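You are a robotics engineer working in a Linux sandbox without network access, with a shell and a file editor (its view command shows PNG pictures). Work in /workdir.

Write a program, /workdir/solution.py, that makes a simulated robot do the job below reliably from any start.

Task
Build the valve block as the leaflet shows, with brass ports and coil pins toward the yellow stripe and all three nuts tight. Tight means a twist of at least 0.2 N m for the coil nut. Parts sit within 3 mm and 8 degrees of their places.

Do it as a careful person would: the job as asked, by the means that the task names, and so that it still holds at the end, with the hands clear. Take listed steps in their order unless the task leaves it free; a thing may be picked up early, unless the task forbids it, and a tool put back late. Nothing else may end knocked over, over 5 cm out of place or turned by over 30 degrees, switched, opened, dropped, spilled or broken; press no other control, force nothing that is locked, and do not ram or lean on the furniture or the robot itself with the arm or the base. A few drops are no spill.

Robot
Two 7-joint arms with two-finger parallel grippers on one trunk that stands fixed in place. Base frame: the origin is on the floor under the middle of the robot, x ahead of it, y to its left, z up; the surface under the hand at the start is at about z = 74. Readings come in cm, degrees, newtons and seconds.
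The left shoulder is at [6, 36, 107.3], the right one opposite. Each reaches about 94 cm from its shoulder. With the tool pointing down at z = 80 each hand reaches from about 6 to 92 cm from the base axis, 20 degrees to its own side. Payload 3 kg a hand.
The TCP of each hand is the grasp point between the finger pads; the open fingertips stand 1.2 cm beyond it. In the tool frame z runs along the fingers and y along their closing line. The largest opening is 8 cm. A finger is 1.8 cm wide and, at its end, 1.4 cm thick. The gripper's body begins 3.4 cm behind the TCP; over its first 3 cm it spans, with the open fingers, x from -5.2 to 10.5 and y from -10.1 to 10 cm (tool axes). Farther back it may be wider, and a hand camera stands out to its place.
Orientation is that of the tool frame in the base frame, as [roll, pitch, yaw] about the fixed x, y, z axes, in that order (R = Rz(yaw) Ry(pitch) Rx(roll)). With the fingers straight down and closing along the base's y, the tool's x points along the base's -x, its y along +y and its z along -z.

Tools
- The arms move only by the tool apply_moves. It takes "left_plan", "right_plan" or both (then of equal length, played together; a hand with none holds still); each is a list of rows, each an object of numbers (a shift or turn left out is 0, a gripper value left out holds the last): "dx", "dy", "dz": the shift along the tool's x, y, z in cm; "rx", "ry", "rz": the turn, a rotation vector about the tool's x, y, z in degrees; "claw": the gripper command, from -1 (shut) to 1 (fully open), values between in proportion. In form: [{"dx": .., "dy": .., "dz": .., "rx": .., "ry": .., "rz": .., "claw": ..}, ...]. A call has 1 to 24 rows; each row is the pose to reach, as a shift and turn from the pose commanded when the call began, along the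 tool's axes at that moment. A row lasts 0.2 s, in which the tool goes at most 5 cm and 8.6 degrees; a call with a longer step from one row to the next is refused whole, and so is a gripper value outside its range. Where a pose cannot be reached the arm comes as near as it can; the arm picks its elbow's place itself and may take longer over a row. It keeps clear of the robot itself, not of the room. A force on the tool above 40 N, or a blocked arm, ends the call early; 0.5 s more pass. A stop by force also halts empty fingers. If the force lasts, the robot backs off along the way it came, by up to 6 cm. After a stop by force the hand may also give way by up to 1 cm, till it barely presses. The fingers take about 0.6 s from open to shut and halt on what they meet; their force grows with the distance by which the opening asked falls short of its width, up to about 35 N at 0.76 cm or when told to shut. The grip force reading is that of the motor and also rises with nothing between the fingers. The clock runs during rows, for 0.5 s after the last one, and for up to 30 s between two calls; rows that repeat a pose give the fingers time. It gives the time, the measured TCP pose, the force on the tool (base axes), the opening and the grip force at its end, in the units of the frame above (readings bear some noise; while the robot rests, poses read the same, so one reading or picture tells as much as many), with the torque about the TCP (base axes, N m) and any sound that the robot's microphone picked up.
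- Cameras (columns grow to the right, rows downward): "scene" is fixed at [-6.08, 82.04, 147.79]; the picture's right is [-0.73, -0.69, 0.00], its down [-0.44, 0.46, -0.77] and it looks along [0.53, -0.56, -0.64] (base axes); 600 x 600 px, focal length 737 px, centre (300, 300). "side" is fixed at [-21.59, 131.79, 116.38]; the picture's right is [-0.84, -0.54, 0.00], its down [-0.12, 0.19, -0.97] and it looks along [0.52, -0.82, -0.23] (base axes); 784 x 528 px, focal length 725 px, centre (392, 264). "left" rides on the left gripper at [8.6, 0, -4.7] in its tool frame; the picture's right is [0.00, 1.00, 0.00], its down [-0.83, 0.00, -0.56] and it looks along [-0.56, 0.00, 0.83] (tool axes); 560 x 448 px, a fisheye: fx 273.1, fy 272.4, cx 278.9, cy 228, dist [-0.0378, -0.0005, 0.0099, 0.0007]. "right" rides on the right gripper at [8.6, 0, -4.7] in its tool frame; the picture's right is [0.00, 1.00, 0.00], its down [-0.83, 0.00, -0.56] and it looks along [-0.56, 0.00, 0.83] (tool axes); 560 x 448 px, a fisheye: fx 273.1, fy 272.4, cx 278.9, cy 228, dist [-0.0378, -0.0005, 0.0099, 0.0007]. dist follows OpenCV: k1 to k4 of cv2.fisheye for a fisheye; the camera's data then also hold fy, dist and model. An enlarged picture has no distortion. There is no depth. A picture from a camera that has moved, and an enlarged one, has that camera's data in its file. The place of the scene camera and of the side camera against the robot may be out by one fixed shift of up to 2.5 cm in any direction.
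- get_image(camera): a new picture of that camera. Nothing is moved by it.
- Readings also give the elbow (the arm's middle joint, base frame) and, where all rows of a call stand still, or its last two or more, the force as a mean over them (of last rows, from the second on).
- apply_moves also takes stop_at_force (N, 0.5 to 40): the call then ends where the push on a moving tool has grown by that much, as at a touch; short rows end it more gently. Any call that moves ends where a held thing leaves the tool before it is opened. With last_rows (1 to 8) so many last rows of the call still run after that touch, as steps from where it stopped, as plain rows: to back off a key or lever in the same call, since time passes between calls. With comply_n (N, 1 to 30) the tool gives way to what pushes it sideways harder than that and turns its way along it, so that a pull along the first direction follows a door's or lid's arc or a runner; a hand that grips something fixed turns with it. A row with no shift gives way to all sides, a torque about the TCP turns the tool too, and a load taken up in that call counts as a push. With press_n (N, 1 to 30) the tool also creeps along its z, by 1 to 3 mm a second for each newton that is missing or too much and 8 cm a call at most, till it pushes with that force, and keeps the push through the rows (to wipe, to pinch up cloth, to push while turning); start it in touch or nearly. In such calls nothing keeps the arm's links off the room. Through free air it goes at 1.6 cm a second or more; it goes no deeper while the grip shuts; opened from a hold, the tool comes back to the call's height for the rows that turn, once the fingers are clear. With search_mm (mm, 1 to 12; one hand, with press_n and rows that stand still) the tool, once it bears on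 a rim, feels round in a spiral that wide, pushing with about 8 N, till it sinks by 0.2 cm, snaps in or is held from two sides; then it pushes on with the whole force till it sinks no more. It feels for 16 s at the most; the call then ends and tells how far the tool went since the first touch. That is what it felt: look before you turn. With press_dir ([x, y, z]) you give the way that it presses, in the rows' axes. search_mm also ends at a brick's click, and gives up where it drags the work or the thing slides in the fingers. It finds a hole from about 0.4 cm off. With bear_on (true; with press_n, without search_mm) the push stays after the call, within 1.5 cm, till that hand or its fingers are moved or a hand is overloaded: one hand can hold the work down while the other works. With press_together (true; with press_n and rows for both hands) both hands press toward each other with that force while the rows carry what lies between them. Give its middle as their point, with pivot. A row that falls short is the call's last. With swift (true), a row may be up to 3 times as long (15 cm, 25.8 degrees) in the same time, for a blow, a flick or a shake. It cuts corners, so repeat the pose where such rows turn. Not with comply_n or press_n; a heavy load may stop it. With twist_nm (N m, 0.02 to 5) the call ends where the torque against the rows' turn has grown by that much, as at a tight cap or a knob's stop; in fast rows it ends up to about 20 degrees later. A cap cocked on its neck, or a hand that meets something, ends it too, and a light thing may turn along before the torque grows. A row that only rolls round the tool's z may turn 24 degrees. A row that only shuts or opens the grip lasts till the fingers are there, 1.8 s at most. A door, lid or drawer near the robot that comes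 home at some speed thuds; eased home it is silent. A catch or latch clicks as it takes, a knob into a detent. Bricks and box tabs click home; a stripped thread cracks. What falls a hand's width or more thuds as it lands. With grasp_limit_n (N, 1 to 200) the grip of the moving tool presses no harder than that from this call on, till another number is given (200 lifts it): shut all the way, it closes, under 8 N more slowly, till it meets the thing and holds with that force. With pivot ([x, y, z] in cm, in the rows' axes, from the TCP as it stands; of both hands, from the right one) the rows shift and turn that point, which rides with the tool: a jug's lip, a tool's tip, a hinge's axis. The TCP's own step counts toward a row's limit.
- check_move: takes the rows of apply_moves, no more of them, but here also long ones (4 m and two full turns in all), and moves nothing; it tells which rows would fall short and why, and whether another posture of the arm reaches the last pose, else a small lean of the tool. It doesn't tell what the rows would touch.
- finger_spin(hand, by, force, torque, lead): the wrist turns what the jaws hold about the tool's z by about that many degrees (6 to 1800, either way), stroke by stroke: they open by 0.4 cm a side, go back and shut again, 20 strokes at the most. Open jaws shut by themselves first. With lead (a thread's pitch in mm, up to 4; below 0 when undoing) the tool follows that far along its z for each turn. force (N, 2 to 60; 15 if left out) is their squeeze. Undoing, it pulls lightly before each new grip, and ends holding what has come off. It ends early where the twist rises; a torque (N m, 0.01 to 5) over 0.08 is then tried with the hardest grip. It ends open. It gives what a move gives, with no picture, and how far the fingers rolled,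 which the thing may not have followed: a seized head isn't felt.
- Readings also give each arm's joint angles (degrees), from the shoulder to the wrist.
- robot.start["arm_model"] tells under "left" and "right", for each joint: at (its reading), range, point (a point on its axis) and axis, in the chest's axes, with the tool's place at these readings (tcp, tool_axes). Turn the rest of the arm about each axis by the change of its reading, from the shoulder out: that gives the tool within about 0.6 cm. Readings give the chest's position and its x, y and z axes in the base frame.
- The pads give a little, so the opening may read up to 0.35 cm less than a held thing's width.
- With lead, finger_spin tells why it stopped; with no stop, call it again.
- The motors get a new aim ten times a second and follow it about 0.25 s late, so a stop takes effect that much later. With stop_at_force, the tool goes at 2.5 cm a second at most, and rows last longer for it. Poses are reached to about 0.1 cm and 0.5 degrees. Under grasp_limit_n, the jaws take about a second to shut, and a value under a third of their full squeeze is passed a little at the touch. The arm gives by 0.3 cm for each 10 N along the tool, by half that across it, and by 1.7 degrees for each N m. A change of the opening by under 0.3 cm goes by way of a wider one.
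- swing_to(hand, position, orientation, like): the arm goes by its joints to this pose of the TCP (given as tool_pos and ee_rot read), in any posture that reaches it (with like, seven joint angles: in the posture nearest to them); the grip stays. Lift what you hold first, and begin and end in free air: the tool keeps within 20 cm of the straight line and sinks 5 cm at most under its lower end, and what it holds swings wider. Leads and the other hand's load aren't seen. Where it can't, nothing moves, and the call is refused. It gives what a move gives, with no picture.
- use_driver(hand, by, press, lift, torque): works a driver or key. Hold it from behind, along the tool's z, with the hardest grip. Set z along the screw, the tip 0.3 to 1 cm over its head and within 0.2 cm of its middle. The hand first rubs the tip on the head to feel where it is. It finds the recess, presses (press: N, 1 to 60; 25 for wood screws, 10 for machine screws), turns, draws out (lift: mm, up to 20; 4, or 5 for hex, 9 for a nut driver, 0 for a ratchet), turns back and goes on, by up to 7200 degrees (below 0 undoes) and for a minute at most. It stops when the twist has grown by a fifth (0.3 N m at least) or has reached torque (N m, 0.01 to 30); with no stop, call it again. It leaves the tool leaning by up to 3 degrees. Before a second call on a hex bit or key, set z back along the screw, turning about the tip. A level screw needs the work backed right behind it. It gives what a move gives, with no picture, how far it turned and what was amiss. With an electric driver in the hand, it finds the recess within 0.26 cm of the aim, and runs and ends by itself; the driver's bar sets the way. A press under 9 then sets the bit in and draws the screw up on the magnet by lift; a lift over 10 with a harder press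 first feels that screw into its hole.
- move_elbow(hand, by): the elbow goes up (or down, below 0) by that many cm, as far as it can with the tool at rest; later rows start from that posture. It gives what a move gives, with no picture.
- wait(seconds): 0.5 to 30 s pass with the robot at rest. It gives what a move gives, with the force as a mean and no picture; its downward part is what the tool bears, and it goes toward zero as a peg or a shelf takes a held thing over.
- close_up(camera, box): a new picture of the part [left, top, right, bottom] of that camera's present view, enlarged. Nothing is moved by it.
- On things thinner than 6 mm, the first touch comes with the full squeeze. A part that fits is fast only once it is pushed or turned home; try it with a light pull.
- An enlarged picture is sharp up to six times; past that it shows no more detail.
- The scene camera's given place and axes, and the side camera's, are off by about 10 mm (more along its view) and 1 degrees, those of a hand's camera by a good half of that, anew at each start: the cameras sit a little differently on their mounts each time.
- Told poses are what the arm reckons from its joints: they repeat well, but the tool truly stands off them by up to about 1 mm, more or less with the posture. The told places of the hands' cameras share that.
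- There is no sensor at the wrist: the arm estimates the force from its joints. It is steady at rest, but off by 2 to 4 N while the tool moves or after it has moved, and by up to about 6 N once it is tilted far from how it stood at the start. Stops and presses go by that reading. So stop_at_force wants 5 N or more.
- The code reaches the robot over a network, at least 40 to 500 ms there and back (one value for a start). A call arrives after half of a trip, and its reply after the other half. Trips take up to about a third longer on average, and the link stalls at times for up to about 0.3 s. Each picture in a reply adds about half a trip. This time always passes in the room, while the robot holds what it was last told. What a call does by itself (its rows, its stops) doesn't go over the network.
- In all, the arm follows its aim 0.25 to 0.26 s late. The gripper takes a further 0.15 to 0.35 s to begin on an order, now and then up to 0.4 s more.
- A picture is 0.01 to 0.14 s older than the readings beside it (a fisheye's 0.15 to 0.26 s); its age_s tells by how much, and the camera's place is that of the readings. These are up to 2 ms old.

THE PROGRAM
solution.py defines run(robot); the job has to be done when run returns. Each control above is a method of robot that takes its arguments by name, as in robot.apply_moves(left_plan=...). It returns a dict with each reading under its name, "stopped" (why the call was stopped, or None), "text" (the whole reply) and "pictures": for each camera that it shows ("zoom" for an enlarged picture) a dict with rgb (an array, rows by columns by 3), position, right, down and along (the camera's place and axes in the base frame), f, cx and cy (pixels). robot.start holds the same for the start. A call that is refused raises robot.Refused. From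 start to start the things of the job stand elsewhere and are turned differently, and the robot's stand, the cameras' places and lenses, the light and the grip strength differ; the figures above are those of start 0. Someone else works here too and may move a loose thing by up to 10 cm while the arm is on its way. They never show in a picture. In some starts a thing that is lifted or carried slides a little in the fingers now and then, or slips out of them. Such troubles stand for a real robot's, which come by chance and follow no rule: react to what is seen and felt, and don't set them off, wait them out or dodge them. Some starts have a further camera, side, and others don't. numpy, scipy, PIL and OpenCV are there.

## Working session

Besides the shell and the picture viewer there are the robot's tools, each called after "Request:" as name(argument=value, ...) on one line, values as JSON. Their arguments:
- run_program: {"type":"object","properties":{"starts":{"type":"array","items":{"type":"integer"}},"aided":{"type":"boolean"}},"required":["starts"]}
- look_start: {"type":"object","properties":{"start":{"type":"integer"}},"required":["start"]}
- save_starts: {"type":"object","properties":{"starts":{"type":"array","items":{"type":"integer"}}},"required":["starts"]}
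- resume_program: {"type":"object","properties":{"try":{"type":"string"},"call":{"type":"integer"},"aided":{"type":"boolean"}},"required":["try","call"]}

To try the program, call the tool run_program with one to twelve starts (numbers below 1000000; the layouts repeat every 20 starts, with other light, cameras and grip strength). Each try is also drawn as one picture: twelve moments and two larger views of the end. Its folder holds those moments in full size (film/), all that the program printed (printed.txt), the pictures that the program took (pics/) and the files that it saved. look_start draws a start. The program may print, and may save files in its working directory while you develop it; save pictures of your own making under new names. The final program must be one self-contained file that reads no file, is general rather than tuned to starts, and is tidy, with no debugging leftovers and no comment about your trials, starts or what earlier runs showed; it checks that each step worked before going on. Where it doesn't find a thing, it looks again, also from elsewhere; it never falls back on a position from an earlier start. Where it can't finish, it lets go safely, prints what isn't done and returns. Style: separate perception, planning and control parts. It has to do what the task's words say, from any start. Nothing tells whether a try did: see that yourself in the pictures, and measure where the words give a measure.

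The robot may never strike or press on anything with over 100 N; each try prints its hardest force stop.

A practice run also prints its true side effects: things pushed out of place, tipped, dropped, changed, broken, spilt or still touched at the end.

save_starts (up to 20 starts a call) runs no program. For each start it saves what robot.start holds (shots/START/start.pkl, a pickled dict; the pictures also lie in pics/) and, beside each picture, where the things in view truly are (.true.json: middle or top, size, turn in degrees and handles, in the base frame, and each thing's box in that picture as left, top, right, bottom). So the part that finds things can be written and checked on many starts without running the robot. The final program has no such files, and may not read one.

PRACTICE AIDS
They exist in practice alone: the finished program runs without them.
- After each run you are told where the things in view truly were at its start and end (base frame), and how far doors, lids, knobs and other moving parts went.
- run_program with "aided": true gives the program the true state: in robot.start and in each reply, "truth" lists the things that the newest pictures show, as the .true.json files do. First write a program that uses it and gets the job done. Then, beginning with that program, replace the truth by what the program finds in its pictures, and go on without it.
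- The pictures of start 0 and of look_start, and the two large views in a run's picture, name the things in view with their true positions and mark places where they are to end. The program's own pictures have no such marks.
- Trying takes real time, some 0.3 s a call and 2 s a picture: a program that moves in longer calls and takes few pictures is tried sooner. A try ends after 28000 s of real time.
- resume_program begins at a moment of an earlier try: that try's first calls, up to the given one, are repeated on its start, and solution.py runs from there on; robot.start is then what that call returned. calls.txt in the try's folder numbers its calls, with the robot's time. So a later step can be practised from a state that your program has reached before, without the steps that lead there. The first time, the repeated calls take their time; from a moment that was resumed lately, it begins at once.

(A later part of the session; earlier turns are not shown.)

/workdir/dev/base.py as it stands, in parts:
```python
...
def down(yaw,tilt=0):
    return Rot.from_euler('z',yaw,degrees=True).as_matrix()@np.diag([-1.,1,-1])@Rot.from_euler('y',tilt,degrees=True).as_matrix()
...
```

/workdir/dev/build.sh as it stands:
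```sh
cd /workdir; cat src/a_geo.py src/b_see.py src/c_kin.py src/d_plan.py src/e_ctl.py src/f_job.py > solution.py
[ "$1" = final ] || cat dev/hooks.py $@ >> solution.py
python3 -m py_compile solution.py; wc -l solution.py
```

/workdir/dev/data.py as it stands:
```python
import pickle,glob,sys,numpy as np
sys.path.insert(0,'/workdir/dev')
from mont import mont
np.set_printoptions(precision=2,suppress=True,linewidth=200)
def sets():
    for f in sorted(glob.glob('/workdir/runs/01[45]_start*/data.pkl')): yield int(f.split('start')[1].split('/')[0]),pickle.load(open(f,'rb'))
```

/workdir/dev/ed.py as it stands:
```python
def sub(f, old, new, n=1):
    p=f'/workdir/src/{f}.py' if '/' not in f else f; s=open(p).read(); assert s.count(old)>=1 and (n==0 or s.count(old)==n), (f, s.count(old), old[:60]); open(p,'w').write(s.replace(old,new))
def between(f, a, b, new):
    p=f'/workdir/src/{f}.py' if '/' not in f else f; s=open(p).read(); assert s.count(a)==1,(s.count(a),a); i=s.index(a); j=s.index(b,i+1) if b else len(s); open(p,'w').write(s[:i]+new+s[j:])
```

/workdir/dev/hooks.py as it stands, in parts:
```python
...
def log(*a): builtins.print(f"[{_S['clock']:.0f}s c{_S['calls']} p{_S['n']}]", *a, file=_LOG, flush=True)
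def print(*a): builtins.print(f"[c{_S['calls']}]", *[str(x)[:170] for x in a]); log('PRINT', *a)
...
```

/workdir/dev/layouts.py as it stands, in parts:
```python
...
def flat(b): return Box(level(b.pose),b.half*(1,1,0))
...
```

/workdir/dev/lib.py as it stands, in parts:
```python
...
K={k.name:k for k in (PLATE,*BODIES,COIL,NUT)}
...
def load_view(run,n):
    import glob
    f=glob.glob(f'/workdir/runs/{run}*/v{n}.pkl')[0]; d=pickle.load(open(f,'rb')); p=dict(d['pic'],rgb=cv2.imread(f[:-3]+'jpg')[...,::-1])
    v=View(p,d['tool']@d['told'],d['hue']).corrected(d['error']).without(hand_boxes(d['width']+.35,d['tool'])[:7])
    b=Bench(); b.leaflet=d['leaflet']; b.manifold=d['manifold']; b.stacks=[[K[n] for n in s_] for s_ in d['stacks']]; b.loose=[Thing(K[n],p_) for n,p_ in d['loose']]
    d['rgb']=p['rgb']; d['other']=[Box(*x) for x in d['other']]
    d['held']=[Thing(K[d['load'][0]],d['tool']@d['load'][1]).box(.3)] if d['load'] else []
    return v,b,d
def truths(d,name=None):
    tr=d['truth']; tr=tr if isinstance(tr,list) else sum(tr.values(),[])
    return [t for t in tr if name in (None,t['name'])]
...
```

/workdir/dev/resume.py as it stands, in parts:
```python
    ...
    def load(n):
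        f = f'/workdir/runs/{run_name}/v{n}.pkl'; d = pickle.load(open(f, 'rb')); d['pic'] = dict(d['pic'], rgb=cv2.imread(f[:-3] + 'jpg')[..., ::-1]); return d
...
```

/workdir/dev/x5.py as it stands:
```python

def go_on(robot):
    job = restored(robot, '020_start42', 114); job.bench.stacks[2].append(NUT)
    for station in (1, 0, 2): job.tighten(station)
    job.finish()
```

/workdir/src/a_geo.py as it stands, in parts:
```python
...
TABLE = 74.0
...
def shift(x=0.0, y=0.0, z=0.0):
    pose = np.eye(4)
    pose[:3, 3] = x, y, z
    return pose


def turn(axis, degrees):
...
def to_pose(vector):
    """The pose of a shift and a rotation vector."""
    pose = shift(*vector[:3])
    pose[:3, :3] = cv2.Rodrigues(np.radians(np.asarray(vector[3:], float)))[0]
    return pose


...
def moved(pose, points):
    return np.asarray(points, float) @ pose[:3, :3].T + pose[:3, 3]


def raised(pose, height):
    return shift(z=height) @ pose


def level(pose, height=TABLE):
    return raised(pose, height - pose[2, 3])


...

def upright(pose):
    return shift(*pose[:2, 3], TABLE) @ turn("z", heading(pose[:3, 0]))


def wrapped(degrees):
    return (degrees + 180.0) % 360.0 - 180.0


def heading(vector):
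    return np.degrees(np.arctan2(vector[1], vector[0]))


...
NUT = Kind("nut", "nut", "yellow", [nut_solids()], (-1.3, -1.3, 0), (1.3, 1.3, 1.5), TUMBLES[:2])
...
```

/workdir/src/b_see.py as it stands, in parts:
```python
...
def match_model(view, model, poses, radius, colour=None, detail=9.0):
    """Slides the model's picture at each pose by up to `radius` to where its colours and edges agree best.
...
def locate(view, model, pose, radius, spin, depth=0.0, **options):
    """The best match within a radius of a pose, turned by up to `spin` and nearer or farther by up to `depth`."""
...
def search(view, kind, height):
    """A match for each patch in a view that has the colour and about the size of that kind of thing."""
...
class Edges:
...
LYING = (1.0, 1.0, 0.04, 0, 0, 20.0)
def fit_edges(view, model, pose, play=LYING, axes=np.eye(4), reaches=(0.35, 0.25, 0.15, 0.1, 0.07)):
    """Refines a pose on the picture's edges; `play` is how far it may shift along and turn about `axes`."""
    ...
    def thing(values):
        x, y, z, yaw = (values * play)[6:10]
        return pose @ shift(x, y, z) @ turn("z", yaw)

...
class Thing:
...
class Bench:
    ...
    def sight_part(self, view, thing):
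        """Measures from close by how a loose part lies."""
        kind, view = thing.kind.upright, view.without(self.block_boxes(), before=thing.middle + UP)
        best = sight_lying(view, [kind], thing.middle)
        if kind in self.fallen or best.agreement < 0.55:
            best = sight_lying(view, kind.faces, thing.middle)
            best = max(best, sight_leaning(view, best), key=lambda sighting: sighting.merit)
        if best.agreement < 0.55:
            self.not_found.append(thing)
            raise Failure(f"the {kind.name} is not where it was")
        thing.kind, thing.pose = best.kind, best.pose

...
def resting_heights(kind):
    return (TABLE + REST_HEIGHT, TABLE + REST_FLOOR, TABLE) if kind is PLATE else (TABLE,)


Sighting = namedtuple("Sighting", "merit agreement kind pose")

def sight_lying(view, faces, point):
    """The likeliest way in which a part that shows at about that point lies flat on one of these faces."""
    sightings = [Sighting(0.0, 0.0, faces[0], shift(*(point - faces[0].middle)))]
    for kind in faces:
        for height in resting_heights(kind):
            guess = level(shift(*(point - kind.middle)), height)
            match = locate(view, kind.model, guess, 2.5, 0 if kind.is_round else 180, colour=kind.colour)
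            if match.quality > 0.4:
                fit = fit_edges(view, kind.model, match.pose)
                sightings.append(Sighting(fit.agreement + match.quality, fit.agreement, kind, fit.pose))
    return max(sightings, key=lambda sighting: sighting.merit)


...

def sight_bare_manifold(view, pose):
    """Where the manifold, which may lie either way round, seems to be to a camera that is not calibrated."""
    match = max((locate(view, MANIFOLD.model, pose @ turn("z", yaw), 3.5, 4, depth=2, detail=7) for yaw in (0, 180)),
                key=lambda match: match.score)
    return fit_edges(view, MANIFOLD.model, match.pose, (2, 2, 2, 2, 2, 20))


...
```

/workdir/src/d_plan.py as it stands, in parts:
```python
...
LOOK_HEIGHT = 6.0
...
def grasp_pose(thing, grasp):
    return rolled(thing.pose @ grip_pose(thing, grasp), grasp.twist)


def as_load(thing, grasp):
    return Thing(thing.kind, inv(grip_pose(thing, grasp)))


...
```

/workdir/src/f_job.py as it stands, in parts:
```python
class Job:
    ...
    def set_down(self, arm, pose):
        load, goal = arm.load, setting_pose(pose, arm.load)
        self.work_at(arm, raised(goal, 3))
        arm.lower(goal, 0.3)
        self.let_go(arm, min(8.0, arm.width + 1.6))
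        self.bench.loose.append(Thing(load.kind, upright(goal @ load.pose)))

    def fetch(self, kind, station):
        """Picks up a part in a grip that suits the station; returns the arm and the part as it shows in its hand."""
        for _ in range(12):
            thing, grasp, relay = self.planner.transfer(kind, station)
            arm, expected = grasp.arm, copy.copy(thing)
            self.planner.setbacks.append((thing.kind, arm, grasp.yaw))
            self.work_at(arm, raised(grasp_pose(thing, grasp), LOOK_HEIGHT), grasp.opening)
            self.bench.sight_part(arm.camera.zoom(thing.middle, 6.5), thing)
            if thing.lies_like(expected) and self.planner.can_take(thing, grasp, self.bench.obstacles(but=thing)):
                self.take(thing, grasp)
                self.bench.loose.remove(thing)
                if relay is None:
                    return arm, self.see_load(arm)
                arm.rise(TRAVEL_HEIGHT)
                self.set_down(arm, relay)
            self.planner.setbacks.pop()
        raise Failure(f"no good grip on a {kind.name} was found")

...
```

```bash
cd /workdir; cat dev/t_face.py; echo -----; cat dev/lib.py; echo ----; cat dev/mock.py; cat dev/mock.sh; ls runs | tail -20
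```

```text
import os; os.environ['OPENBLAS_NUM_THREADS']='1'
from lib import *
import re
cv2.setNumThreads(1)
N={'plate':'seal plate','body':'valve body','coil':'solenoid coil','nut':'coil nut'}
items=[]
for f in sorted(glob.glob('/workdir/runs/02[04]*/log.txt')):
    run=f.split('/')[-2]; L=open(f).read().split('\n')
    for l in L:
        m=re.search(r' p(\d+)\] transfer +(.*?) \d -> \(.*?@\[(.*?)\]',l)
        if m and m[2]!='seal plate': items.append((run,int(m[1])+1,m[2],np.array(m[3].split(),float)))
items=[x for i,x in enumerate(items) if x[0].startswith('024') or i%2==0][int(sys.argv[1])::2]; out=[]
for run,n,name,vec in items:
    v,b,d=load_view(run,n); kind=K[name]; T=truths(d,N[kind.layer])
    if not T or d['rgb'].shape[0]!=d['rgb'].shape[1]: continue
    t=min(T,key=lambda t:norm(t['centre']-vec[:3])); c=np.array(t['centre'])
    if norm((c-vec[:3])[:2])>4: continue
    v=v.without(b.block_boxes(),before=c+UP); rows=[]; t0=time.time()
    for i,face in enumerate(kind.faces):
        for yaw in ((0,) if face.is_round else (0,90,180,270)):
            m=locate(v,face.model,level(shift(*c)@turn('z',yaw)@shift(*-face.middle)),3.0,0 if face.is_round else 42,colour=kind.colour)
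            if m.quality>.35:
                f=fit_edges(v,face.model,m.pose); m2=match_model(v,face.model,[f.pose],0,kind.colour,detail=20); rows.append((i,m.score,m.quality,f.agreement,m2.score,m2.quality,heading(f.pose[:3,0]),*f.pose[:2,3]))
    out.append((run,n,name,t,np.array(rows),time.time()-t0))
pickle.dump(out,open(f'/tmp/face{sys.argv[1]}.pkl','wb'))
-----
from data import *
import time
for f in ('a_geo','b_see','c_kin'): exec(open(f'/workdir/src/{f}.py').read())
def true_pose(t):
    off={'seal plate':(0,1,0),'valve body':(0,1.4,0),'solenoid coil':(0,.6,0),'valve manifold':(-.6,0,0)}.get(t['name'],(0,0,0))
    return shift(*t['centre'][:2],t['foot_top_z'][0])@turn('z',t['yaw'])@shift(*off)
def campose(p):
    T=shift(*p['position']); T[:3,:3]=Rotation.from_matrix(np.c_[p['right'],p['down'],p['along']]).as_matrix(); return T
def draw(rgb,view,model,pose,txt='',gain=1.3):
    im=np.clip(rgb*gain,0,255).astype('u1').copy(); im[view.hidden>0]//=2
    e=Edges(view,model,pose,.1); er=abs(e.errors(pose))
    for p,w,x in zip(view.project(moved(pose,e.points)),e.weights,er):
        cv2.circle(im,tuple(np.round(p*4).astype(int).tolist()),4,(0,0,255) if w==0 else (0,255,0) if x<.025 else (255,255,0) if x<.05 else (255,0,0),-1,cv2.LINE_AA,2)
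    im=np.ascontiguousarray(im[::-1,::-1]); cv2.putText(im,txt,(4,550),0,.7,(255,255,255),2); return im
exec(open('/workdir/src/d_plan.py').read())
K={k.name:k for k in (PLATE,*BODIES,COIL,NUT)}
np.set_printoptions(precision=2,suppress=True,linewidth=200)
def load_view(run,n):
    import glob
    f=glob.glob(f'/workdir/runs/{run}*/v{n}.pkl')[0]; d=pickle.load(open(f,'rb')); p=dict(d['pic'],rgb=cv2.imread(f[:-3]+'jpg')[...,::-1])
    v=View(p,d['tool']@d['told'],d['hue']).corrected(d['error']).without(hand_boxes(d['width']+.35,d['tool'])[:7])
    b=Bench(); b.leaflet=d['leaflet']; b.manifold=d['manifold']; b.stacks=[[K[n] for n in s_] for s_ in d['stacks']]; b.loose=[Thing(K[n],p_) for n,p_ in d['loose']]
    d['rgb']=p['rgb']; d['other']=[Box(*x) for x in d['other']]
    d['held']=[Thing(K[d['load'][0]],d['tool']@d['load'][1]).box(.3)] if d['load'] else []
    return v,b,d
def truths(d,name=None):
    tr=d['truth']; tr=tr if isinstance(tr,list) else sum(tr.values(),[])
    return [t for t in tr if name in (None,t['name'])]
def sheet(ims,cols,s=1.0,out='/tmp/m.png'):
    h=max(i.shape[0] for i in ims); w=max(i.shape[1] for i in ims); ims=[np.pad(i,((0,h-i.shape[0]),(0,w-i.shape[1]),(0,0))) for i in ims]; ims+=[0*ims[0]]*(-len(ims)%cols)
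    cv2.imwrite(out,cv2.resize(np.vstack([np.hstack(ims[i:i+cols]) for i in range(0,len(ims),cols)])[...,::-1],None,fx=s,fy=s,interpolation=cv2.INTER_AREA))
----
import os; os.environ['OPENBLAS_NUM_THREADS']='1'
from layouts import *
for f in ('a_geo','b_see','c_kin','d_plan','e_ctl','f_job'): exec(compile(open(f'/workdir/src/{f}.py').read(),f'/workdir/src/{f}.py','exec'))
K={k.name:k for k in (PLATE,*BODIES,COIL,NUT)}
def randomised(n):
    L=layout(n%20); L['corner'][0,3]=min(L['corner'][0,3],min(p[0,3] for _,p in L['loose'])-3)
    if n<20: return L
    r=np.random.default_rng(n); J=lambda p,d,a: shift(*(p[:2,3]+r.uniform(-d,d,2)),p[2,3])@turn('z',heading(p[:3,0])+r.uniform(-a,a))
    plates=[Thing(PLATE,p).box() for k,p in L['loose'] if k=='seal plate']
    while True:
        lf,m=J(L['leaflet'],3,5),J(L['manifold'],4,180); M=Thing(MANIFOLD,m).box()
        if dist(M,lbox(lf))>4 and m[0,3]<63 and all(dist(b,M)>4 and dist(b,lbox(lf))>4 for b in plates): break
    L['leaflet'],L['manifold']=lf,m; out=[]; placed=plates+[lbox(lf),rbox(L['rest'])]
    for k,p in L['loose']:
        i=0
        while k!='seal plate':
            i+=1; q=J(p,5+i/20,180); b=Thing(K[k],q).box()
            if dist(b,M)>1.5 and all(dist(b,o)>2.5 for o in placed) and (q-L['corner'])[:2,3].min()>3.5 and min(norm(q[:2,3]-(6,s)) for s in(36,-36))<84: p=q; placed.append(b); break
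        out.append((k,p))
    L['loose']=out; return L
class Dummy:
    def without(s,b,**k): return s
    def corrected(s,e): return s
class Mock:
    class Refused(Exception): pass
    def __init__(s,n):
        s.start=pickle.load(open(f'/workdir/shots/{n%20}/start.pkl','rb')); s.L=randomised(n); s.r=dict(s.start); s.notes=[]; s.t=0; s.tw=0
        s.chain={h:Chain(s.start,h) for h in('left','right')}; s.q={h:np.array(s.start[h+'_joint angles']) for h in s.chain}; s.w={h:8. for h in s.chain}
        s.p={h:shift(*s.start[h+'_tool_pos'])@to_pose(np.r_[0,0,0,Rotation.from_euler('xyz',s.start[h+'_ee_rot'],degrees=True).as_rotvec(degrees=True)]) for h in s.chain}
        c=s.L['corner']; s.walls=[box((4,-40,0),(80,-12.3,90),c),box((9,-40,0),(13,-8,90),c)]; s.loose=[Thing(K[k],p) for k,p in s.L['loose']]
    def note(s,x):
        x=f'{x}@{sum(map(len,s.job.bench.stacks))}'
        if x not in s.notes: s.notes.append(x)
    def reply(s,stopped=None):
        for h in s.chain: s.r.update({h+'_tool_pos':s.p[h][:3,3],h+'_ee_rot':Rotation.from_matrix(s.p[h][:3,:3]).as_euler('xyz',degrees=True),h+'_joint angles':s.q[h],h+'_width':s.w[h]})
        s.t+=1; return dict(s.r,stopped=stopped)
    def check(s,h):
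        c,q=s.chain[h],s.q[h]; o='left' if h=='right' else 'right'
        if (q<c.low).any() or (q>c.high).any(): s.note(f'LIMIT{h[0]}{np.argmax((q<c.low)|(q>c.high))+1}')
        if h=='right' and (clearance(c.forearm(q),s.walls)<5.6 or hand_clearance(s.p[h],s.w[h],s.walls)<=0): s.note('WALL')
        if clearance(c.forearm(q),s.job.bench.leaflet_boxes())<5 or hand_clearance(s.p[h],s.w[h],s.job.bench.leaflet_boxes())<-.01: s.note('LEAFLET')
        B=arm_boxes(s.chain[o],s.q[o],s.p[o],s.w[o])
        if clearance(c.forearm(q),B)<6 or hand_clearance(s.p[h],s.w[h],B)<1: s.note('ARMS')
    def apply_moves(s,left_plan=None,right_plan=None,stop_at_force=None,twist_nm=None,**k):
        h,rows=('left',left_plan) if left_plan else ('right',right_plan); p0=s.p[h]; assert len(rows)<=24
        for i,row in enumerate(rows):
            p=p0@to_pose(np.array([row.get(a,0) for a in('dx','dy','dz','rx','ry','rz')])); v=to_vector(inv(s.p[h])@p); s.t+=.2
            if norm(v[:3])>5 or norm(v[3:])>(24 if norm(v[:5])<1e-3 else 8.6): raise s.Refused(f'step {v}')
            if stop_at_force and 0<v[2]<.07 and len(rows)>9 and i==len(rows)-8: return s.reply('force')
            if twist_nm and twist_nm<.5:
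                s.tw+=v[5]
                if s.tw>440: return s.reply('the torque grew')
            elif twist_nm: s.tw=0
            q=s.chain[h].solve(p,s.q[h])
            if q is None: s.note('REACH'); break
            s.p[h],s.q[h]=p,q
            if norm(v)>1: s.check(h)
            if 'claw' in row: s.w[h]=(row['claw']+1)*4 or (2.7 if (len(rows)==1 or norm(v)<1e-3) and p[2,3]<86 and s.w[h]>0 else 0); s.t+=1
        return s.reply()
    def swing_to(s,hand,position,orientation,like): s.q[hand]=np.array(like); s.check(hand); s.t+=.7; return s.reply()
    def move_elbow(s,hand,by): return s.reply()
    def wait(s,seconds): return s.reply()
def patch(R):
    L=R.L; G=globals()
    HandCamera.wide=lambda s:Dummy(); HandCamera.zoom=lambda s,*a:Dummy()
    def fx(b,v): b.leaflet,b.manifold=L['leaflet'],L['manifold']
    def fp(b,v,held=()):
        if not any(b.stacks) and not b.loose: b.loose=R.loose
        x,y=L['corner'][:2,3]; b.bare_spots=np.array([(i,j,74.) for i in np.arange(x+7,80,3) for j in np.arange(y+7,55,3) if clearance(np.array([[i,j,74.]]),[rbox(L['rest'])])>7])
        b.rest=b.rest or rest_under([t for t in b.loose if t.kind is PLATE])
    G['table_map']=lambda v:(lambda g:(g,(g[...,0]>=L['corner'][0,3])&(g[...,1]>=L['corner'][1,3])))(np.dstack(np.broadcast_arrays(*np.meshgrid(np.arange(15.0, 90), np.arange(-60.0, 65)), TABLE)))
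    Bench.find_fixtures=fx; Bench.find_parts=fp; Bench.sight_manifold=lambda *a:None; Bench.sight_part=lambda *a:None
    Bench.sight_on_post=lambda b,v,k,s:(shift(z=.2) if k is NUT else np.eye(4)) if not R.visiting else None
    G.update(find_leaflet=lambda v:L['leaflet'],read_leaflet=lambda *a:BODIES,sight_bare_manifold=lambda v,p:Fit(1,p),calibrate=lambda s,m,p:(np.eye(4),Fit(1,p)),sight_in_hand=lambda v,k,h,p:p)
_vs=Job.visit_station
def vs(j,*a):
    j.robot.visiting=True
    try: return _vs(j,*a)
    finally: j.robot.visiting=False
Job.visit_station=vs
_tt=Job.hold_and_turn
def tt(j,p,s): j.robot.info.append(f'{p.turner.side[0]}{p.stroke:.0f}'+('n' if p.opening else 'c')+'/'*int(abs(p.grip[2,0])>.01)); return _tt(j,p,s)
Job.hold_and_turn=tt
_sd=Job.set_down
def sd(j,a,*p): j.robot.info.append('R'+a.load.kind.layer[0]); return _sd(j,a,*p)
Job.set_down=sd
_ji=Job.__init__
def ji(j,r): r.job=j; _ji(j,r)
Job.__init__=ji
import builtins
if os.environ.get('TIGHT'):
    def _fit(j,kind,station):
        j.bench.stacks[station].append(kind); j.bench.loose=[]
    Job.fit=_fit; Job.calibrate=lambda j,a:np.eye(4)
def one(n):
    R=Mock(n); R.visiting=False; R.info=[]; patch(R); t=time.time(); globals()['print']=lambda x:R.note(x[:70])
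    run(R); globals()['print']=builtins.print
    print(n,'ok' if len(R.job.tight)==3 else 'FAILED',*R.info,f'{R.t:.0f}/{time.time()-t:.0f}s',*R.notes,flush=True); return R
if __name__=='__main__':
    for n in eval(sys.argv[1]): one(n)
cd /workdir/dev; (python3 mock.py "list($1)[0::2]" > /tmp/a.txt 2>&1 & python3 mock.py "list($1)[1::2]" > /tmp/b.txt 2>&1; wait); sort -n /tmp/a.txt /tmp/b.txt | cut -c1-${2:-260}
015_start37
016_start21
017_start21
018_start21
019_start22
019_start26
019_start33
019_start35
020_start33
020_start40
020_start42
020_start43
020_start44
020_start48
020_start50
020_start58
021_start48
022_start0
023_start42
024_start48
```

```bash
cd /workdir/dev; cat > /tmp/e1.py <<'EOF'
from ed import *
between('b_see', 'def sight_lying(view, faces, point):', 'def sight_bare_manifold', '''def judged(view, kind, pose, play=LYING):
    """A part fitted to the picture from about that pose. Its merit grows with the edges and the area explained."""
    fit = fit_edges(view, kind.model, pose, play)
    area = match_model(view, kind.model, [fit.pose], 0, kind.colour, detail=20).score
    return Sighting(fit.agreement + 3 * np.log(max(area, 1.0)), fit.agreement, kind, fit.pose)


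def sight_lying(view, faces, point):
    """The likeliest way in which a part that shows at about that point lies flat on one of these faces."""
    sightings = [Sighting(0.0, 0.0, faces[0], shift(*(point - faces[0].middle)))]
    for kind in faces:
        yaws, spin = ((0,), 0) if kind.is_round else ((0, 90, 180, 270), 42)
        for height, yaw in itertools.product(resting_heights(kind), yaws):
            guess = level(shift(*point) @ turn("z", yaw) @ shift(*-kind.middle), height)
            match = locate(view, kind.model, guess, 2.5, spin, colour=kind.colour)
            if match.quality > 0.35:
                sightings.append(judged(view, kind, match.pose))
    return max(sightings, key=lambda sighting: sighting.merit)


def sight_leaning(view, flat):
    """How a part leans on something, where that explains the picture better than its lying flat."""
    kind, pose = flat.kind, flat.pose
    for step in (16, 6):
        poses = [pose @ shift(*kind.middle) @ to_pose((0, 0, 0, *angles)) @ shift(*-kind.middle)
                 for angles in itertools.product((0, -step, step), (0, -step, step), (0, -step / 2, step / 2))]
        pose = match_model(view, kind.model, poses, 0.8, kind.colour).pose
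        _, quality, pose = locate(view, kind.model, pose, 0.5, 0, depth=1.0, colour=kind.colour)
    leaning = judged(view, kind, pose, (1, 1, 1, 20, 20, 20))
    better = quality > 0.5 and leaning.merit > flat.merit and leaning.agreement > flat.agreement + 0.08
    return leaning if better and Thing(kind, leaning.pose).leans else flat


''')
sub('b_see', '''            best = sight_lying(view, kind.faces, thing.middle)
            best = max(best, sight_leaning(view, best), key=lambda sighting: sighting.merit)
''', '''            best = sight_lying(view, kind.faces, thing.middle)
        if best.merit and best.agreement < 0.78 and kind.layer in ("plate", "body"):
            best = sight_leaning(view, best)
''')
sub('b_see', '''        best = sight_lying(view, [kind], thing.middle)
        if kind in self.fallen or best.agreement < 0.55:
''', '''        best = sight_lying(view, kind.faces if kind in self.fallen else [kind], thing.middle)
        if best.agreement < 0.55:
''')
EOF
cp /tmp/e1.py ./e1.py; python3 e1.py; rm e1.py
cat > t_sp.py <<'EOF'
import os; os.environ['OPENBLAS_NUM_THREADS']='1'
from lib import *
import re
cv2.setNumThreads(1)
N={'plate':'seal plate','body':'valve body','coil':'solenoid coil','nut':'coil nut'}
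items=[]
for f in sorted(glob.glob('/workdir/runs/02[04]*/log.txt')):
    run=f.split('/')[-2]; L=open(f).read().split('\n')
    for l in L:
        m=re.search(r' p(\d+)\] transfer +(.*?) \d -> \(.*?@\[(.*?)\]',l)
        if m: items.append((run,int(m[1])+1,m[2],np.array(m[3].split(),float)))
items=[x for i,x in enumerate(items) if x[0].startswith('024') or i%2==0 or x[2]=='nut'][int(sys.argv[1])::2]
for run,n,name,vec in items:
    v,b,d=load_view(run,n); kind=K[name]; T=truths(d,N[kind.layer])
    if not T or d['rgb'].shape[0]!=d['rgb'].shape[1]: continue
    t=min(T,key=lambda t:norm(t['centre']-vec[:3])); c=np.array(t['centre'])
    if norm((c-vec[:3])[:2])>3: continue
    if run.startswith('024'): b.fallen.add(kind)
    th=Thing(kind,shift(*(c+(.5,-.5,0)-kind.middle))); t0=time.time()
    try: b.sight_part(v,th)
    except Failure as e: print(name[-5:],run,n,'FAIL',t['centre'],t['tilt']); continue
    cc=moved(th.pose,(th.kind.low+th.kind.high)/2); a=fit_edges(v,th.kind.model,th.pose,reaches=(.07,)).agreement
    print(name[-5:],run,n,'face',kind.faces.index(th.kind),'tilt',t['tilt'],round(np.degrees(np.arccos(min(1,(th.pose@th.kind.tumble)[2,2])))),'err',cc-c,'yaw',round(wrapped(heading(th.pose[:3,0])-t['yaw'])) if kind is not NUT else '',f'a {a:.2f} {time.time()-t0:.1f}s',flush=True)
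EOF
(python3 t_sp.py 0 > /tmp/a.txt 2>&1 & python3 t_sp.py 1 > /tmp/b.txt 2>&1; wait); sort /tmp/a.txt /tmp/b.txt | awk '{print}' | cut -c1-110
```

```text
 body 020_start33 37 face 0 tilt 0 0 err [ 0.04 -0.05 -0.03] yaw 1 a 0.62 1.4s
 body 020_start40 37 face 0 tilt 0 0 err [ 0.04 -0.03 -0.04] yaw 0 a 0.96 0.9s
 body 020_start42 49 face 0 tilt 0 0 err [-0.03  0.02 -0.03] yaw 0 a 0.87 0.8s
 body 020_start42 59 face 0 tilt 0 0 err [-0.03  0.03 -0.04] yaw 0 a 0.95 0.8s
 body 020_start44 41 face 0 tilt 0 0 err [ 0.05 -0.03 -0.04] yaw 0 a 0.95 1.0s
 body 020_start44 47 face 0 tilt 0 0 err [ 0.05  0.02 -0.04] yaw 0 a 0.94 0.9s
 body 020_start48 42 face 0 tilt 0 0 err [-0.04 -0.01 -0.04] yaw 0 a 0.97 0.6s
 body 020_start48 52 face 0 tilt 0 0 err [-0.01  0.02 -0.04] yaw 0 a 0.96 0.9s
 body 020_start50 32 face 0 tilt 0 0 err [ 0.04  0.05 -0.04] yaw 0 a 0.97 0.8s
 body 020_start50 42 face 0 tilt 0 0 err [-0.03  0.03 -0.04] yaw 0 a 0.95 1.0s
 body 020_start58 38 face 0 tilt 0 0 err [ 0.06 -0.01 -0.04] yaw -1 a 0.88 0.8s
 body 024_start48 15 face 1 tilt 180 180 err [-0.24  0.03 -0.12] yaw -180 a 0.96 3.4s
 body 024_start48 16 face 1 tilt 180 180 err [ 0.34 -0.06 -0.15] yaw -179 a 0.81 4.4s
 body 024_start48 17 face 2 tilt 90 90 err [-0.16 -0.01 -0.04] yaw 178 a 1.00 3.9s
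 body 024_start48 18 face 2 tilt 90 90 err [-0.15 -0.02 -0.05] yaw 178 a 0.99 3.7s
 body 024_start48 26 face 0 tilt 0 0 err [-0.02  0.08 -0.04] yaw 0 a 0.98 3.3s
 body 024_start48 27 face 0 tilt 0 0 err [-0.07 -0.05 -0.05] yaw 0 a 0.99 3.3s
 body 024_start48 28 face 0 tilt 0 0 err [-0.04  0.07 -0.04] yaw 0 a 0.96 3.2s
 body 024_start48 36 face 1 tilt 180 180 err [-0.27 -0.05 -0.12] yaw -180 a 0.98 4.0s
 body 024_start48 37 face 1 tilt 180 180 err [ 0.21  0.11 -0.13] yaw -180 a 0.95 3.7s
 body 024_start48 38 face 2 tilt 90 90 err [-0.04  0.05 -0.07] yaw 156 a 1.00 3.8s
 body 024_start48 39 face 2 tilt 90 90 err [-0.18 -0.02 -0.06] yaw 156 a 1.00 3.8s
 body 024_start48 40 face 0 tilt 0 0 err [-0.06 -0.06 -0.04] yaw 0 a 0.96 3.8s
 body 024_start48 41 face 0 tilt 0 0 err [-0.02 -0.04 -0.04] yaw 0 a 0.97 3.5s
 body 024_start48 49 face 3 tilt 90 90 err [-0.11 -0.03 -0.02] yaw 173 a 0.88 3.7s
 body 024_start48 50 face 3 tilt 90 90 err [-0.12 -0.   -0.02] yaw 173 a 0.81 3.6s
 body 024_start48 51 face 3 tilt 90 90 err [-0.12 -0.04 -0.05] yaw 173 a 0.96 3.8s
 body 024_start48 52 face 0 tilt 0 0 err [-0.18 -0.03 -0.04] yaw 0 a 0.99 3.9s
 body 024_start48 53 face 0 tilt 0 0 err [-0.01  0.07 -0.04] yaw 0 a 0.97 3.7s
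 body 024_start48 7 face 0 tilt 0 0 err [-0.01  0.03 -0.04] yaw 0 a 0.97 3.1s
coil 020_start33 60 face 0 tilt 0 0 err [-0.02 -0.05 -0.01] yaw 2 a 0.93 1.0s
coil 020_start33 66 face 0 tilt 0 0 err [-0.09 -0.08 -0.01] yaw 0 a 1.00 1.1s
coil 020_start40 47 face 0 tilt 0 0 err [ 0.01  0.09 -0.02] yaw 0 a 1.00 1.0s
coil 020_start40 57 face 0 tilt 0 0 err [-0.05 -0.09 -0.02] yaw 1 a 0.89 1.2s
coil 020_start42 69 face 0 tilt 0 0 err [ 0.01  0.01 -0.01] yaw -1 a 0.99 1.0s
coil 020_start42 75 face 0 tilt 0 0 err [ 0.05  0.07 -0.03] yaw -1 a 0.97 1.0s
coil 020_start42 77 face 0 tilt 0 0 err [-0.07  0.07 -0.  ] yaw 0 a 1.00 1.0s
coil 020_start44 57 face 0 tilt 0 0 err [-0.01  0.08 -0.01] yaw 0 a 1.00 1.2s
coil 020_start44 67 face 0 tilt 0 0 err [-0.07  0.03 -0.02] yaw -1 a 1.00 1.3s
coil 020_start48 62 face 0 tilt 0 0 err [-0.   -0.07 -0.01] yaw 0 a 1.00 1.2s
coil 020_start50 52 face 0 tilt 0 0 err [ 0.01  0.06 -0.02] yaw -1 a 1.00 1.4s
coil 020_start58 48 face 0 tilt 0 0 err [-0.07  0.08 -0.01] yaw 0 a 0.99 1.0s
coil 020_start58 58 face 0 tilt 0 0 err [-0.01  0.11 -0.01] yaw 0 a 1.00 1.2s
coil 024_start48 61 face 0 tilt 0 0 err [-0.04 -0.08 -0.01] yaw -1 a 1.00 4.0s
coil 024_start48 69 face 0 tilt 0 0 err [-0.03 -0.02 -0.01] yaw 0 a 1.00 3.7s
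coil 024_start48 77 face 1 tilt 180 180 err [ 0.02 -0.09 -0.03] yaw 180 a 0.97 4.2s
coil 024_start48 78 face 1 tilt 180 180 err [-0.02 -0.05 -0.03] yaw -180 a 0.95 3.2s
coil 024_start48 79 face 4 tilt 90 90 err [-0.01 -0.12 -0.02] yaw 0 a 0.98 3.4s
coil 024_start48 80 face 4 tilt 90 90 err [ 0.03 -0.06 -0.02] yaw 0 a 0.98 4.0s
coil 024_start48 81 face 4 tilt 90 90 err [-0.12 -0.05 -0.  ] yaw 0 a 1.00 4.3s
coil 024_start48 82 face 0 tilt 0 0 err [-0.02 -0.04 -0.01] yaw 1 a 1.00 3.8s
coil 024_start48 83 face 0 tilt 0 0 err [-0.04 -0.03 -0.02] yaw 1 a 1.00 3.7s
coil 024_start48 91 face 0 tilt 0 0 err [-0.03 -0.11 -0.01] yaw -1 a 0.97 4.0s
coil 024_start48 92 face 0 tilt 0 0 err [ 0.02 -0.11 -0.01] yaw 0 a 1.00 3.6s
nut 020_start33 71 face 0 tilt 0 0 err [ 0.   -0.08  0.05] yaw  a 1.00 0.4s
nut 020_start33 76 face 0 tilt 0 0 err [-0.04 -0.01  0.05] yaw  a 0.98 0.4s
nut 020_start33 81 face 0 tilt 0 0 err [ 0.03 -0.06  0.05] yaw  a 1.00 0.4s
nut 020_start40 62 face 0 tilt 0 0 err [-0.1  -0.05  0.05] yaw  a 0.98 0.4s
nut 020_start40 67 face 0 tilt 0 0 err [-0.08 -0.06  0.05] yaw  a 0.98 0.4s
nut 020_start40 72 face 0 tilt 0 0 err [-0.02 -0.05  0.05] yaw  a 0.99 0.4s
nut 020_start42 100 face 0 tilt 0 0 err [-0.01  0.07  0.05] yaw  a 1.00 0.4s
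nut 020_start42 105 face 0 tilt 0 0 err [-0.06  0.02  0.05] yaw  a 0.99 0.5s
nut 020_start42 110 face 0 tilt 0 0 err [-0.02 -0.01  0.05] yaw  a 1.00 0.5s
nut 020_start42 91 face 0 tilt 0 0 err [-0.08  0.06  0.05] yaw  a 0.99 0.4s
nut 020_start44 72 face 0 tilt 0 0 err [ 0.01 -0.01  0.05] yaw  a 0.98 0.4s
nut 020_start44 77 face 0 tilt 0 0 err [0.04 0.03 0.05] yaw  a 1.00 0.5s
nut 020_start44 78 face 0 tilt 0 0 err [0.04 0.06 0.05] yaw  a 1.00 0.4s
nut 020_start44 83 face 0 tilt 0 0 err [-0.02  0.02  0.05] yaw  a 1.00 0.5s
nut 020_start44 84 face 0 tilt 0 0 err [-0.04  0.06  0.05] yaw  a 0.98 0.5s
nut 020_start48 72 face 0 tilt 0 0 err [-0.04  0.03  0.05] yaw  a 0.99 0.5s
nut 020_start48 77 face 0 tilt 0 0 err [-0.02 -0.03  0.05] yaw  a 0.99 0.4s
nut 020_start48 82 face 0 tilt 0 0 err [-0.06  0.06  0.05] yaw  a 1.00 0.7s
nut 020_start50 62 face 0 tilt 0 0 err [ 0.03 -0.    0.05] yaw  a 1.00 0.9s
nut 020_start50 63 face 0 tilt 0 0 err [ 0.03 -0.    0.05] yaw  a 1.00 0.4s
nut 020_start50 68 face 0 tilt 0 0 err [-0.02 -0.02  0.05] yaw  a 0.98 0.5s
nut 020_start50 73 face 0 tilt 0 0 err [0.02 0.03 0.05] yaw  a 0.99 0.6s
nut 020_start50 74 face 0 tilt 0 0 err [-0.06  0.08  0.05] yaw  a 0.96 0.5s
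nut 020_start58 63 face 0 tilt 0 0 err [-0.02  0.01  0.05] yaw  a 1.00 0.4s
nut 020_start58 68 face 0 tilt 0 0 err [-0.02  0.06  0.05] yaw  a 0.99 0.4s
nut 020_start58 73 face 0 tilt 0 0 err [-0.02  0.06  0.05] yaw  a 0.89 0.5s
nut 024_start48 100 face 0 tilt 0 0 err [-0.05  0.01  0.05] yaw  a 1.00 0.8s
nut 024_start48 108 FAIL [49.8, 22.6, 74.7] 180
nut 024_start48 115 face 1 tilt 180 180 err [-0.01  0.03  0.05] yaw  a 0.86 0.8s
nut 024_start48 116 face 1 tilt 180 180 err [-0.07  0.05  0.04] yaw  a 0.92 0.5s
nut 024_start48 117 FAIL [49.8, 22.6, 74.7] 180
nut 024_start48 124 face 1 tilt 180 180 err [0.03 0.01 0.04] yaw  a 0.89 0.5s
nut 024_start48 125 face 2 tilt 90 90 err [ 0.08 -0.06 -0.03] yaw  a 0.89 0.9s
nut 024_start48 126 face 2 tilt 90 90 err [ 0.   -0.05 -0.03] yaw  a 0.92 0.5s
nut 024_start48 127 face 2 tilt 90 90 err [ 0.04 -0.04 -0.04] yaw  a 0.91 0.9s
nut 024_start48 128 face 2 tilt 90 90 err [-0.04 -0.05 -0.04] yaw  a 0.99 0.6s
nut 024_start48 129 face 2 tilt 90 90 err [-0.04 -0.   -0.03] yaw  a 0.97 0.9s
nut 024_start48 136 face 2 tilt 90 90 err [-0.02 -0.03 -0.03] yaw  a 0.97 0.6s
nut 024_start48 137 face 2 tilt 90 90 err [-0.03  0.   -0.03] yaw  a 0.99 0.9s
nut 024_start48 138 face 2 tilt 90 90 err [-0.01 -0.06 -0.04] yaw  a 0.96 0.8s
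nut 024_start48 139 face 2 tilt 90 90 err [-0.08  0.08 -0.03] yaw  a 0.92 0.8s
nut 024_start48 140 face 2 tilt 90 90 err [-0.04  0.01 -0.04] yaw  a 0.95 0.9s
nut 024_start48 141 face 2 tilt 90 90 err [-0.04  0.08 -0.03] yaw  a 0.96 0.5s
nut 024_start48 142 face 2 tilt 90 90 err [-0.09 -0.08 -0.04] yaw  a 0.97 0.9s
nut 024_start48 143 face 2 tilt 90 90 err [-0.07 -0.04 -0.03] yaw  a 0.99 0.5s
nut 024_start48 150 face 2 tilt 90 90 err [-0.09 -0.01 -0.04] yaw  a 0.95 0.5s
nut 024_start48 151 face 2 tilt 90 90 err [-0.09 -0.02 -0.03] yaw  a 0.91 0.5s
nut 024_start48 152 face 2 tilt 90 90 err [-0.09 -0.14 -0.04] yaw  a 0.95 0.6s
nut 024_start48 153 face 2 tilt 90 90 err [-0.05 -0.01 -0.03] yaw  a 0.99 0.5s
nut 024_start48 154 face 2 tilt 90 90 err [-0.05 -0.05 -0.03] yaw  a 0.99 0.7s
nut 024_start48 155 face 2 tilt 90 90 err [-0.07 -0.02 -0.04] yaw  a 0.94 0.5s
nut 024_start48 156 face 2 tilt 90 90 err [-0.07  0.01 -0.03] yaw  a 1.00 0.7s
nut 024_start48 157 face 2 tilt 90 90 err [-0.02 -0.01 -0.04] yaw  a 1.00 0.5s
nut 024_start48 164 face 2 tilt 90 90 err [ 0.06  0.03 -0.03] yaw  a 0.94 0.7s
nut 024_start48 165 face 2 tilt 90 90 err [-0.02 -0.07 -0.04] yaw  a 0.99 0.7s
nut 024_start48 166 face 2 tilt 90 90 err [-0.02  0.07 -0.03] yaw  a 0.98 0.7s
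nut 024_start48 167 face 2 tilt 90 90 err [-0.03 -0.01 -0.04] yaw  a 0.97 0.9s
nut 024_start48 168 face 2 tilt 90 90 err [ 0.03  0.02 -0.03] yaw  a 1.00 0.7s
nut 024_start48 169 face 2 tilt 90 90 err [-0.03  0.04 -0.03] yaw  a 1.00 0.8s
nut 024_start48 170 face 2 tilt 90 90 err [ 0.02 -0.03 -0.03] yaw  a 1.00 0.7s
nut 024_start48 171 face 2 tilt 90 90 err [-0.08 -0.11 -0.03] yaw  a 0.98 0.9s
nut 024_start48 172 face 0 tilt 0 0 err [-0.01  0.11  0.05] yaw  a 0.99 0.8s
nut 024_start48 173 face 0 tilt 0 0 err [-0.04  0.06  0.05] yaw  a 1.00 0.8s
nut 024_start48 181 face 1 tilt 180 180 err [0.01 0.04 0.04] yaw  a 0.91 0.8s
nut 024_start48 182 face 1 tilt 180 180 err [-0.   -0.06  0.04] yaw  a 0.92 0.9s
nut 024_start48 183 face 2 tilt 90 90 err [ 0.01 -0.02 -0.03] yaw  a 0.93 0.7s
nut 024_start48 184 face 2 tilt 90 90 err [-0.05  0.06 -0.03] yaw  a 0.93 0.9s
nut 024_start48 185 face 0 tilt 0 0 err [ 0.02 -0.01  0.05] yaw  a 0.92 0.8s
nut 024_start48 186 face 0 tilt 0 0 err [-0.07 -0.01  0.05] yaw  a 0.98 0.9s
plate 020_start33 17 face 0 tilt 0 0 err [-0.11 -0.03 -0.02] yaw 1 a 0.87 1.5s
plate 020_start33 27 face 0 tilt 0 0 err [-0.02  0.02 -0.03] yaw 1 a 0.83 1.7s
plate 020_start40 17 face 0 tilt 0 0 err [ 0.01  0.03 -0.02] yaw 0 a 1.00 1.6s
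plate 020_start40 27 face 0 tilt 0 0 err [-0.05  0.04 -0.02] yaw 0 a 1.00 1.5s
plate 020_start42 16 face 0 tilt 0 0 err [-0.    0.   -0.02] yaw 0 a 1.00 1.7s
plate 020_start42 26 face 0 tilt 0 0 err [ 0.04 -0.05 -0.02] yaw 0 a 1.00 1.6s
plate 020_start43 17 face 0 tilt 0 0 err [ 0.08 -0.12 -0.03] yaw 0 a 0.99 1.7s
plate 020_start43 27 face 0 tilt 0 0 err [ 0.09 -0.05 -0.03] yaw 0 a 1.00 1.9s
plate 020_start43 44 face 0 tilt 180 0 err [ 0.09 -0.09 -0.01] yaw 180 a 0.98 1.9s
plate 020_start43 60 face 0 tilt 180 0 err [ 0.12 -0.06 -0.01] yaw 179 a 0.99 1.9s
plate 020_start43 76 face 0 tilt 180 0 err [ 0.03 -0.09 -0.01] yaw 179 a 0.98 1.9s
plate 020_start44 22 face 0 tilt 0 0 err [-0.12  0.1  -0.02] yaw -1 a 0.99 1.9s
plate 020_start44 28 face 0 tilt 0 0 err [-0.02  0.03 -0.03] yaw 1 a 0.93 1.8s
plate 020_start48 17 face 0 tilt 0 0 err [-0.02  0.05 -0.02] yaw 0 a 1.00 2.0s
plate 020_start48 27 face 0 tilt 0 0 err [-0.02 -0.02 -0.02] yaw 0 a 0.99 1.8s
plate 020_start48 29 face 0 tilt 0 0 err [-0.06  0.03 -0.03] yaw 0 a 1.00 2.0s
plate 020_start50 22 face 0 tilt 0 0 err [-0.05  0.05 -0.03] yaw 0 a 1.00 1.8s
plate 020_start58 22 face 0 tilt 0 0 err [-0.02  0.06 -0.02] yaw 0 a 0.86 2.3s
plate 020_start58 28 face 0 tilt 0 0 err [ 0.08  0.01 -0.04] yaw 0 a 1.00 2.3s
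plate 024_start48 194 face 0 tilt 0 0 err [-0.04  0.02 -0.02] yaw 0 a 1.00 2.0s
plate 024_start48 202 face 0 tilt 25 25 err [ 0.06 -0.   -0.16] yaw 0 a 1.00 2.4s
plate 024_start48 203 face 0 tilt 25 25 err [-0.01 -0.02 -0.2 ] yaw 0 a 1.00 3.3s
plate 024_start48 204 face 0 tilt 25 25 err [-0.02 -0.02 -0.14] yaw 0 a 1.00 3.0s
plate 024_start48 205 face 0 tilt 0 0 err [-0.03  0.02 -0.03] yaw 0 a 1.00 2.1s
plate 024_start48 206 face 0 tilt 0 0 err [-0.   -0.01 -0.03] yaw 0 a 1.00 1.3s
plate 024_start48 214 face 0 tilt 0 0 err [ 0.02  0.01 -0.02] yaw 0 a 1.00 1.7s
plate 024_start48 215 face 0 tilt 0 0 err [-0.01  0.05 -0.02] yaw 0 a 1.00 1.3s
plate 024_start48 216 face 0 tilt 0 0 err [-0.05  0.04 -0.03] yaw 0 a 1.00 2.0s
plate 024_start48 224 face 0 tilt 0 0 err [-0.19 -0.23 -0.38] yaw 0 a 0.83 1.2s
plate 024_start48 225 face 0 tilt 0 0 err [-0.12  0.04 -0.04] yaw 0 a 0.98 1.8s
```

```bash
cd /workdir/dev; cat > e1.py <<'EOF'
from ed import *
sub('a_geo', '''def upright(pose):
    return shift(*pose[:2, 3], TABLE) @ turn("z", heading(pose[:3, 0]))
''', '''def upright(pose, middle=np.zeros(3)):
    """The pose stood level on the table, with that point of it still over the same spot."""
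    return level(shift(*moved(pose, middle)) @ turn("z", heading(pose[:3, 0])) @ shift(*-middle))
''')
sub('f_job', 'Thing(load.kind, upright(goal @ load.pose))', 'Thing(load.kind, upright(goal @ load.pose, load.kind.middle))')
sub('d_plan', '''def as_load(thing, grasp):''', '''def look_pose(thing, grasp):
    """Where the hand stops to look before it takes a part; higher where its pitch brings the camera down."""
    return raised(grasp_pose(thing, grasp), LOOK_HEIGHT + max(0.0, -grasp.pitch / 6))


def as_load(thing, grasp):''')
sub('f_job', 'raised(grasp_pose(thing, grasp), LOOK_HEIGHT)', 'look_pose(thing, grasp)', 2)
EOF
python3 e1.py; rm e1.py; time sh mock.sh 'range(20)'
```

```text
0 ok l80n l55c/ l55n 1344/30s
1 ok l80n l60c r55n 1339/18s
2 ok Rb Rc r55n/ l60c/ l55n 1402/22s
3 ok Rn l55n l55c r60n/ 1409/23s
4 ok Rp Rn r80n l60c l70n 1386/19s LIMITl7@2
5 ok l80n l65c r55n 1338/22s
6 ok l55n l70c r55n 1309/13s
7 ok l80n l75c l80c 1349/20s
8 ok Rp l80c r75c l55n 1333/16s
9 ok l80n l60c/ r60n 1353/16s
10 ok Rn l55n r60c/ r55n 1403/28s
11 ok Rb l80n l80c r55n 1307/16s
12 ok Rn r80n l55c/ l55n 1349/28s
13 ok Rc r80n r60c l80n 1387/25s
14 ok Rc l55n r75c l55n 1389/21s
15 ok Rp r55n r60c l55n 1313/27s
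16 ok l80n l70c r70n 1279/25s
17 ok Rb Rc l80n l65c r55n 1306/21s
18 ok Rp Rc r55n r55c/ l60n 1424/23s
19 ok r80n l60c/ l55n 1325/28s
real	3m47.229s
user	7m19.253s
sys	0m0.316s
```

```bash
cd /workdir; sh dev/build.sh dev/resume.py dev/x5.py
```

```text
2067 solution.py
```

Request:
resume_program(try="020_start42", call=538, aided=true)

```text
start 42: the program ran to its end; ended at 1604 s after 210 calls; force stops 0; side effects: none; picture: runs/025_start42/film.png
truly, at the start (base frame, cm): valve manifold middle [60.4, 23.8, 78.5], turned 12.0 degrees; seal plate middle [51.0, 47.7, 75.6], turned -112.0 degrees; valve body middle [47.6, 58.4, 75.2], turned 103.0 degrees; solenoid coil middle [83.4, -1.6, 75.4], turned 177.0 degrees; seal plate middle [48.7, 41.9, 75.6], turned -112.0 degrees; valve body middle [39.2, 39.6, 75.2], turned 174.0 degrees; solenoid coil middle [74.3, -1.5, 75.4], turned 82.0 degrees; seal plate middle [46.3, 36.2, 75.6], turned -112.0 degrees; valve body middle [62.8, 36.4, 75.2], turned 106.0 degrees; solenoid coil middle [47.1, -25.0, 75.4], turned -43.0 degrees; coil nut middle [51.6, 1.9, 74.7], turned 68.0 degrees; coil nut middle [39.7, -5.3, 74.7], turned -178.0 degrees; coil nut middle [43.7, 0.1, 74.7], turned 137.0 degrees; seal rest middle [48.7, 41.9, 74.7], turned -112.0 degrees
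truly, at the end (base frame, cm): valve manifold middle [60.1, 24.0, 78.5], turned 9.0 degrees; seal plate middle [65.0, 24.7, 77.0], turned 9.0 degrees; valve body middle [54.2, 22.7, 78.4], turned 9.0 degrees; solenoid coil middle [64.9, 25.1, 80.8], turned 8.0 degrees; seal plate middle [59.6, 23.9, 77.0], turned 9.0 degrees; valve body middle [59.6, 23.6, 78.4], turned 9.0 degrees; solenoid coil middle [59.5, 24.3, 80.8], turned 8.0 degrees; seal plate middle [54.1, 23.1, 77.0], turned 9.0 degrees; valve body middle [65.0, 24.3, 78.4], turned 8.0 degrees; solenoid coil middle [54.1, 23.5, 80.8], turned 8.0 degrees; coil nut middle [59.4, 24.9, 82.9], turned 37.0 degrees; coil nut middle [54.0, 24.1, 82.9], turned 138.0 degrees; coil nut middle [64.8, 25.7, 82.9], turned 98.0 degrees; blue plug middle [44.0, 69.5, 74.7], turned -90.0 degrees; blue plug middle [44.0, 75.5, 74.7], turned -90.0 degrees; green plug middle [44.0, 81.5, 74.7], turned -90.0 degrees
END [4, 4, 4] {0, 1, 2} 1040s real
```

```bash
cd /workdir; cat dev/tw.py; python3 dev/tw.py 025_start42; grep -E "hold_and_turn|RAISED|PRINT" runs/025_start42/log.txt | cut -c1-220
```

```text
import sys,re,glob
for run in sys.argv[1:]:
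    out=[]; last=0
    for l in open(glob.glob(f'/workdir/runs/{run}*/full.txt')[0]):
        if 'twist_nm' in l:
            n=int(l.split()[0]); s='left' if 'left_plan' in l else 'right'
            if n-last>8: out.append(f'\n c{n} {s} g'+re.search(s+r'_finger_force: (\S+)',l)[1])
            last=n; T=-eval(re.search(s+r'_wrist_torque: (\[.*?\])',l)[1])[2]; m=re.search(r'stopped in row (\d+)',l)
            out.append(f"{re.search(r'twist_nm.: ([0-9.]+)',l)[1][1:4]}:{'r'+m[1] if m else '-'}/{T:.2f}")
    print(run,*out)
025_start42 
 c16 left g28.8 .27:-/-0.01 .27:-/-0.11 .27:-/-0.08 .27:-/0.07 .27:-/0.02 .27:r14/-0.18 .27:-/-0.14 .27:-/-0.06 .27:r6/0.05 .27:r6/-0.14 .7:-/-0.43 .7:-/-0.47 .7:-/-0.25 .7:-/-0.06 
 c90 right g29.1 .27:-/-0.10 .27:-/-0.06 .27:-/-0.05 .27:-/-0.08 .27:-/-0.12 .27:r6/-0.40 .27:-/0.01 .27:r13/-0.15 .27:r3/-0.10 .7:-/-0.31 .7:-/-0.44 .7:-/-0.29 
 c155 left g28.7 .27:r12/-0.20 .27:-/-0.10 .27:-/-0.20 .27:r15/-0.12 .27:-/0.04 .27:-/-0.05 .27:-/-0.05 .27:r14/0.03 .27:r8/0.08 .7:-/-0.37 .7:-/-0.36 .7:-/-0.32
[1301s c78 p2] hold_and_turn  left [  -0.      1.      9.89 -174.73   24.47   23.  ] 55 [ -8.77   5.12   3.11   0.   164.57 -31.6 ] 0.0 1 -> None 
[1444s c142 p4] hold_and_turn  right [ -5.5    1.     9.89 -26.62 163.     3.5 ] 55 [   5.75    1.25   10.03   52.38 -126.46   21.7 ] 4.800000000000001 0 -> None 
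[1597s c208 p6] hold_and_turn  left [   5.5     1.      9.7  -176.48   35.42    0.  ] 55 [ -5.81   1.31   9.93 128.75 -53.33  74.33] 4.800000000000001 2 -> None 
```

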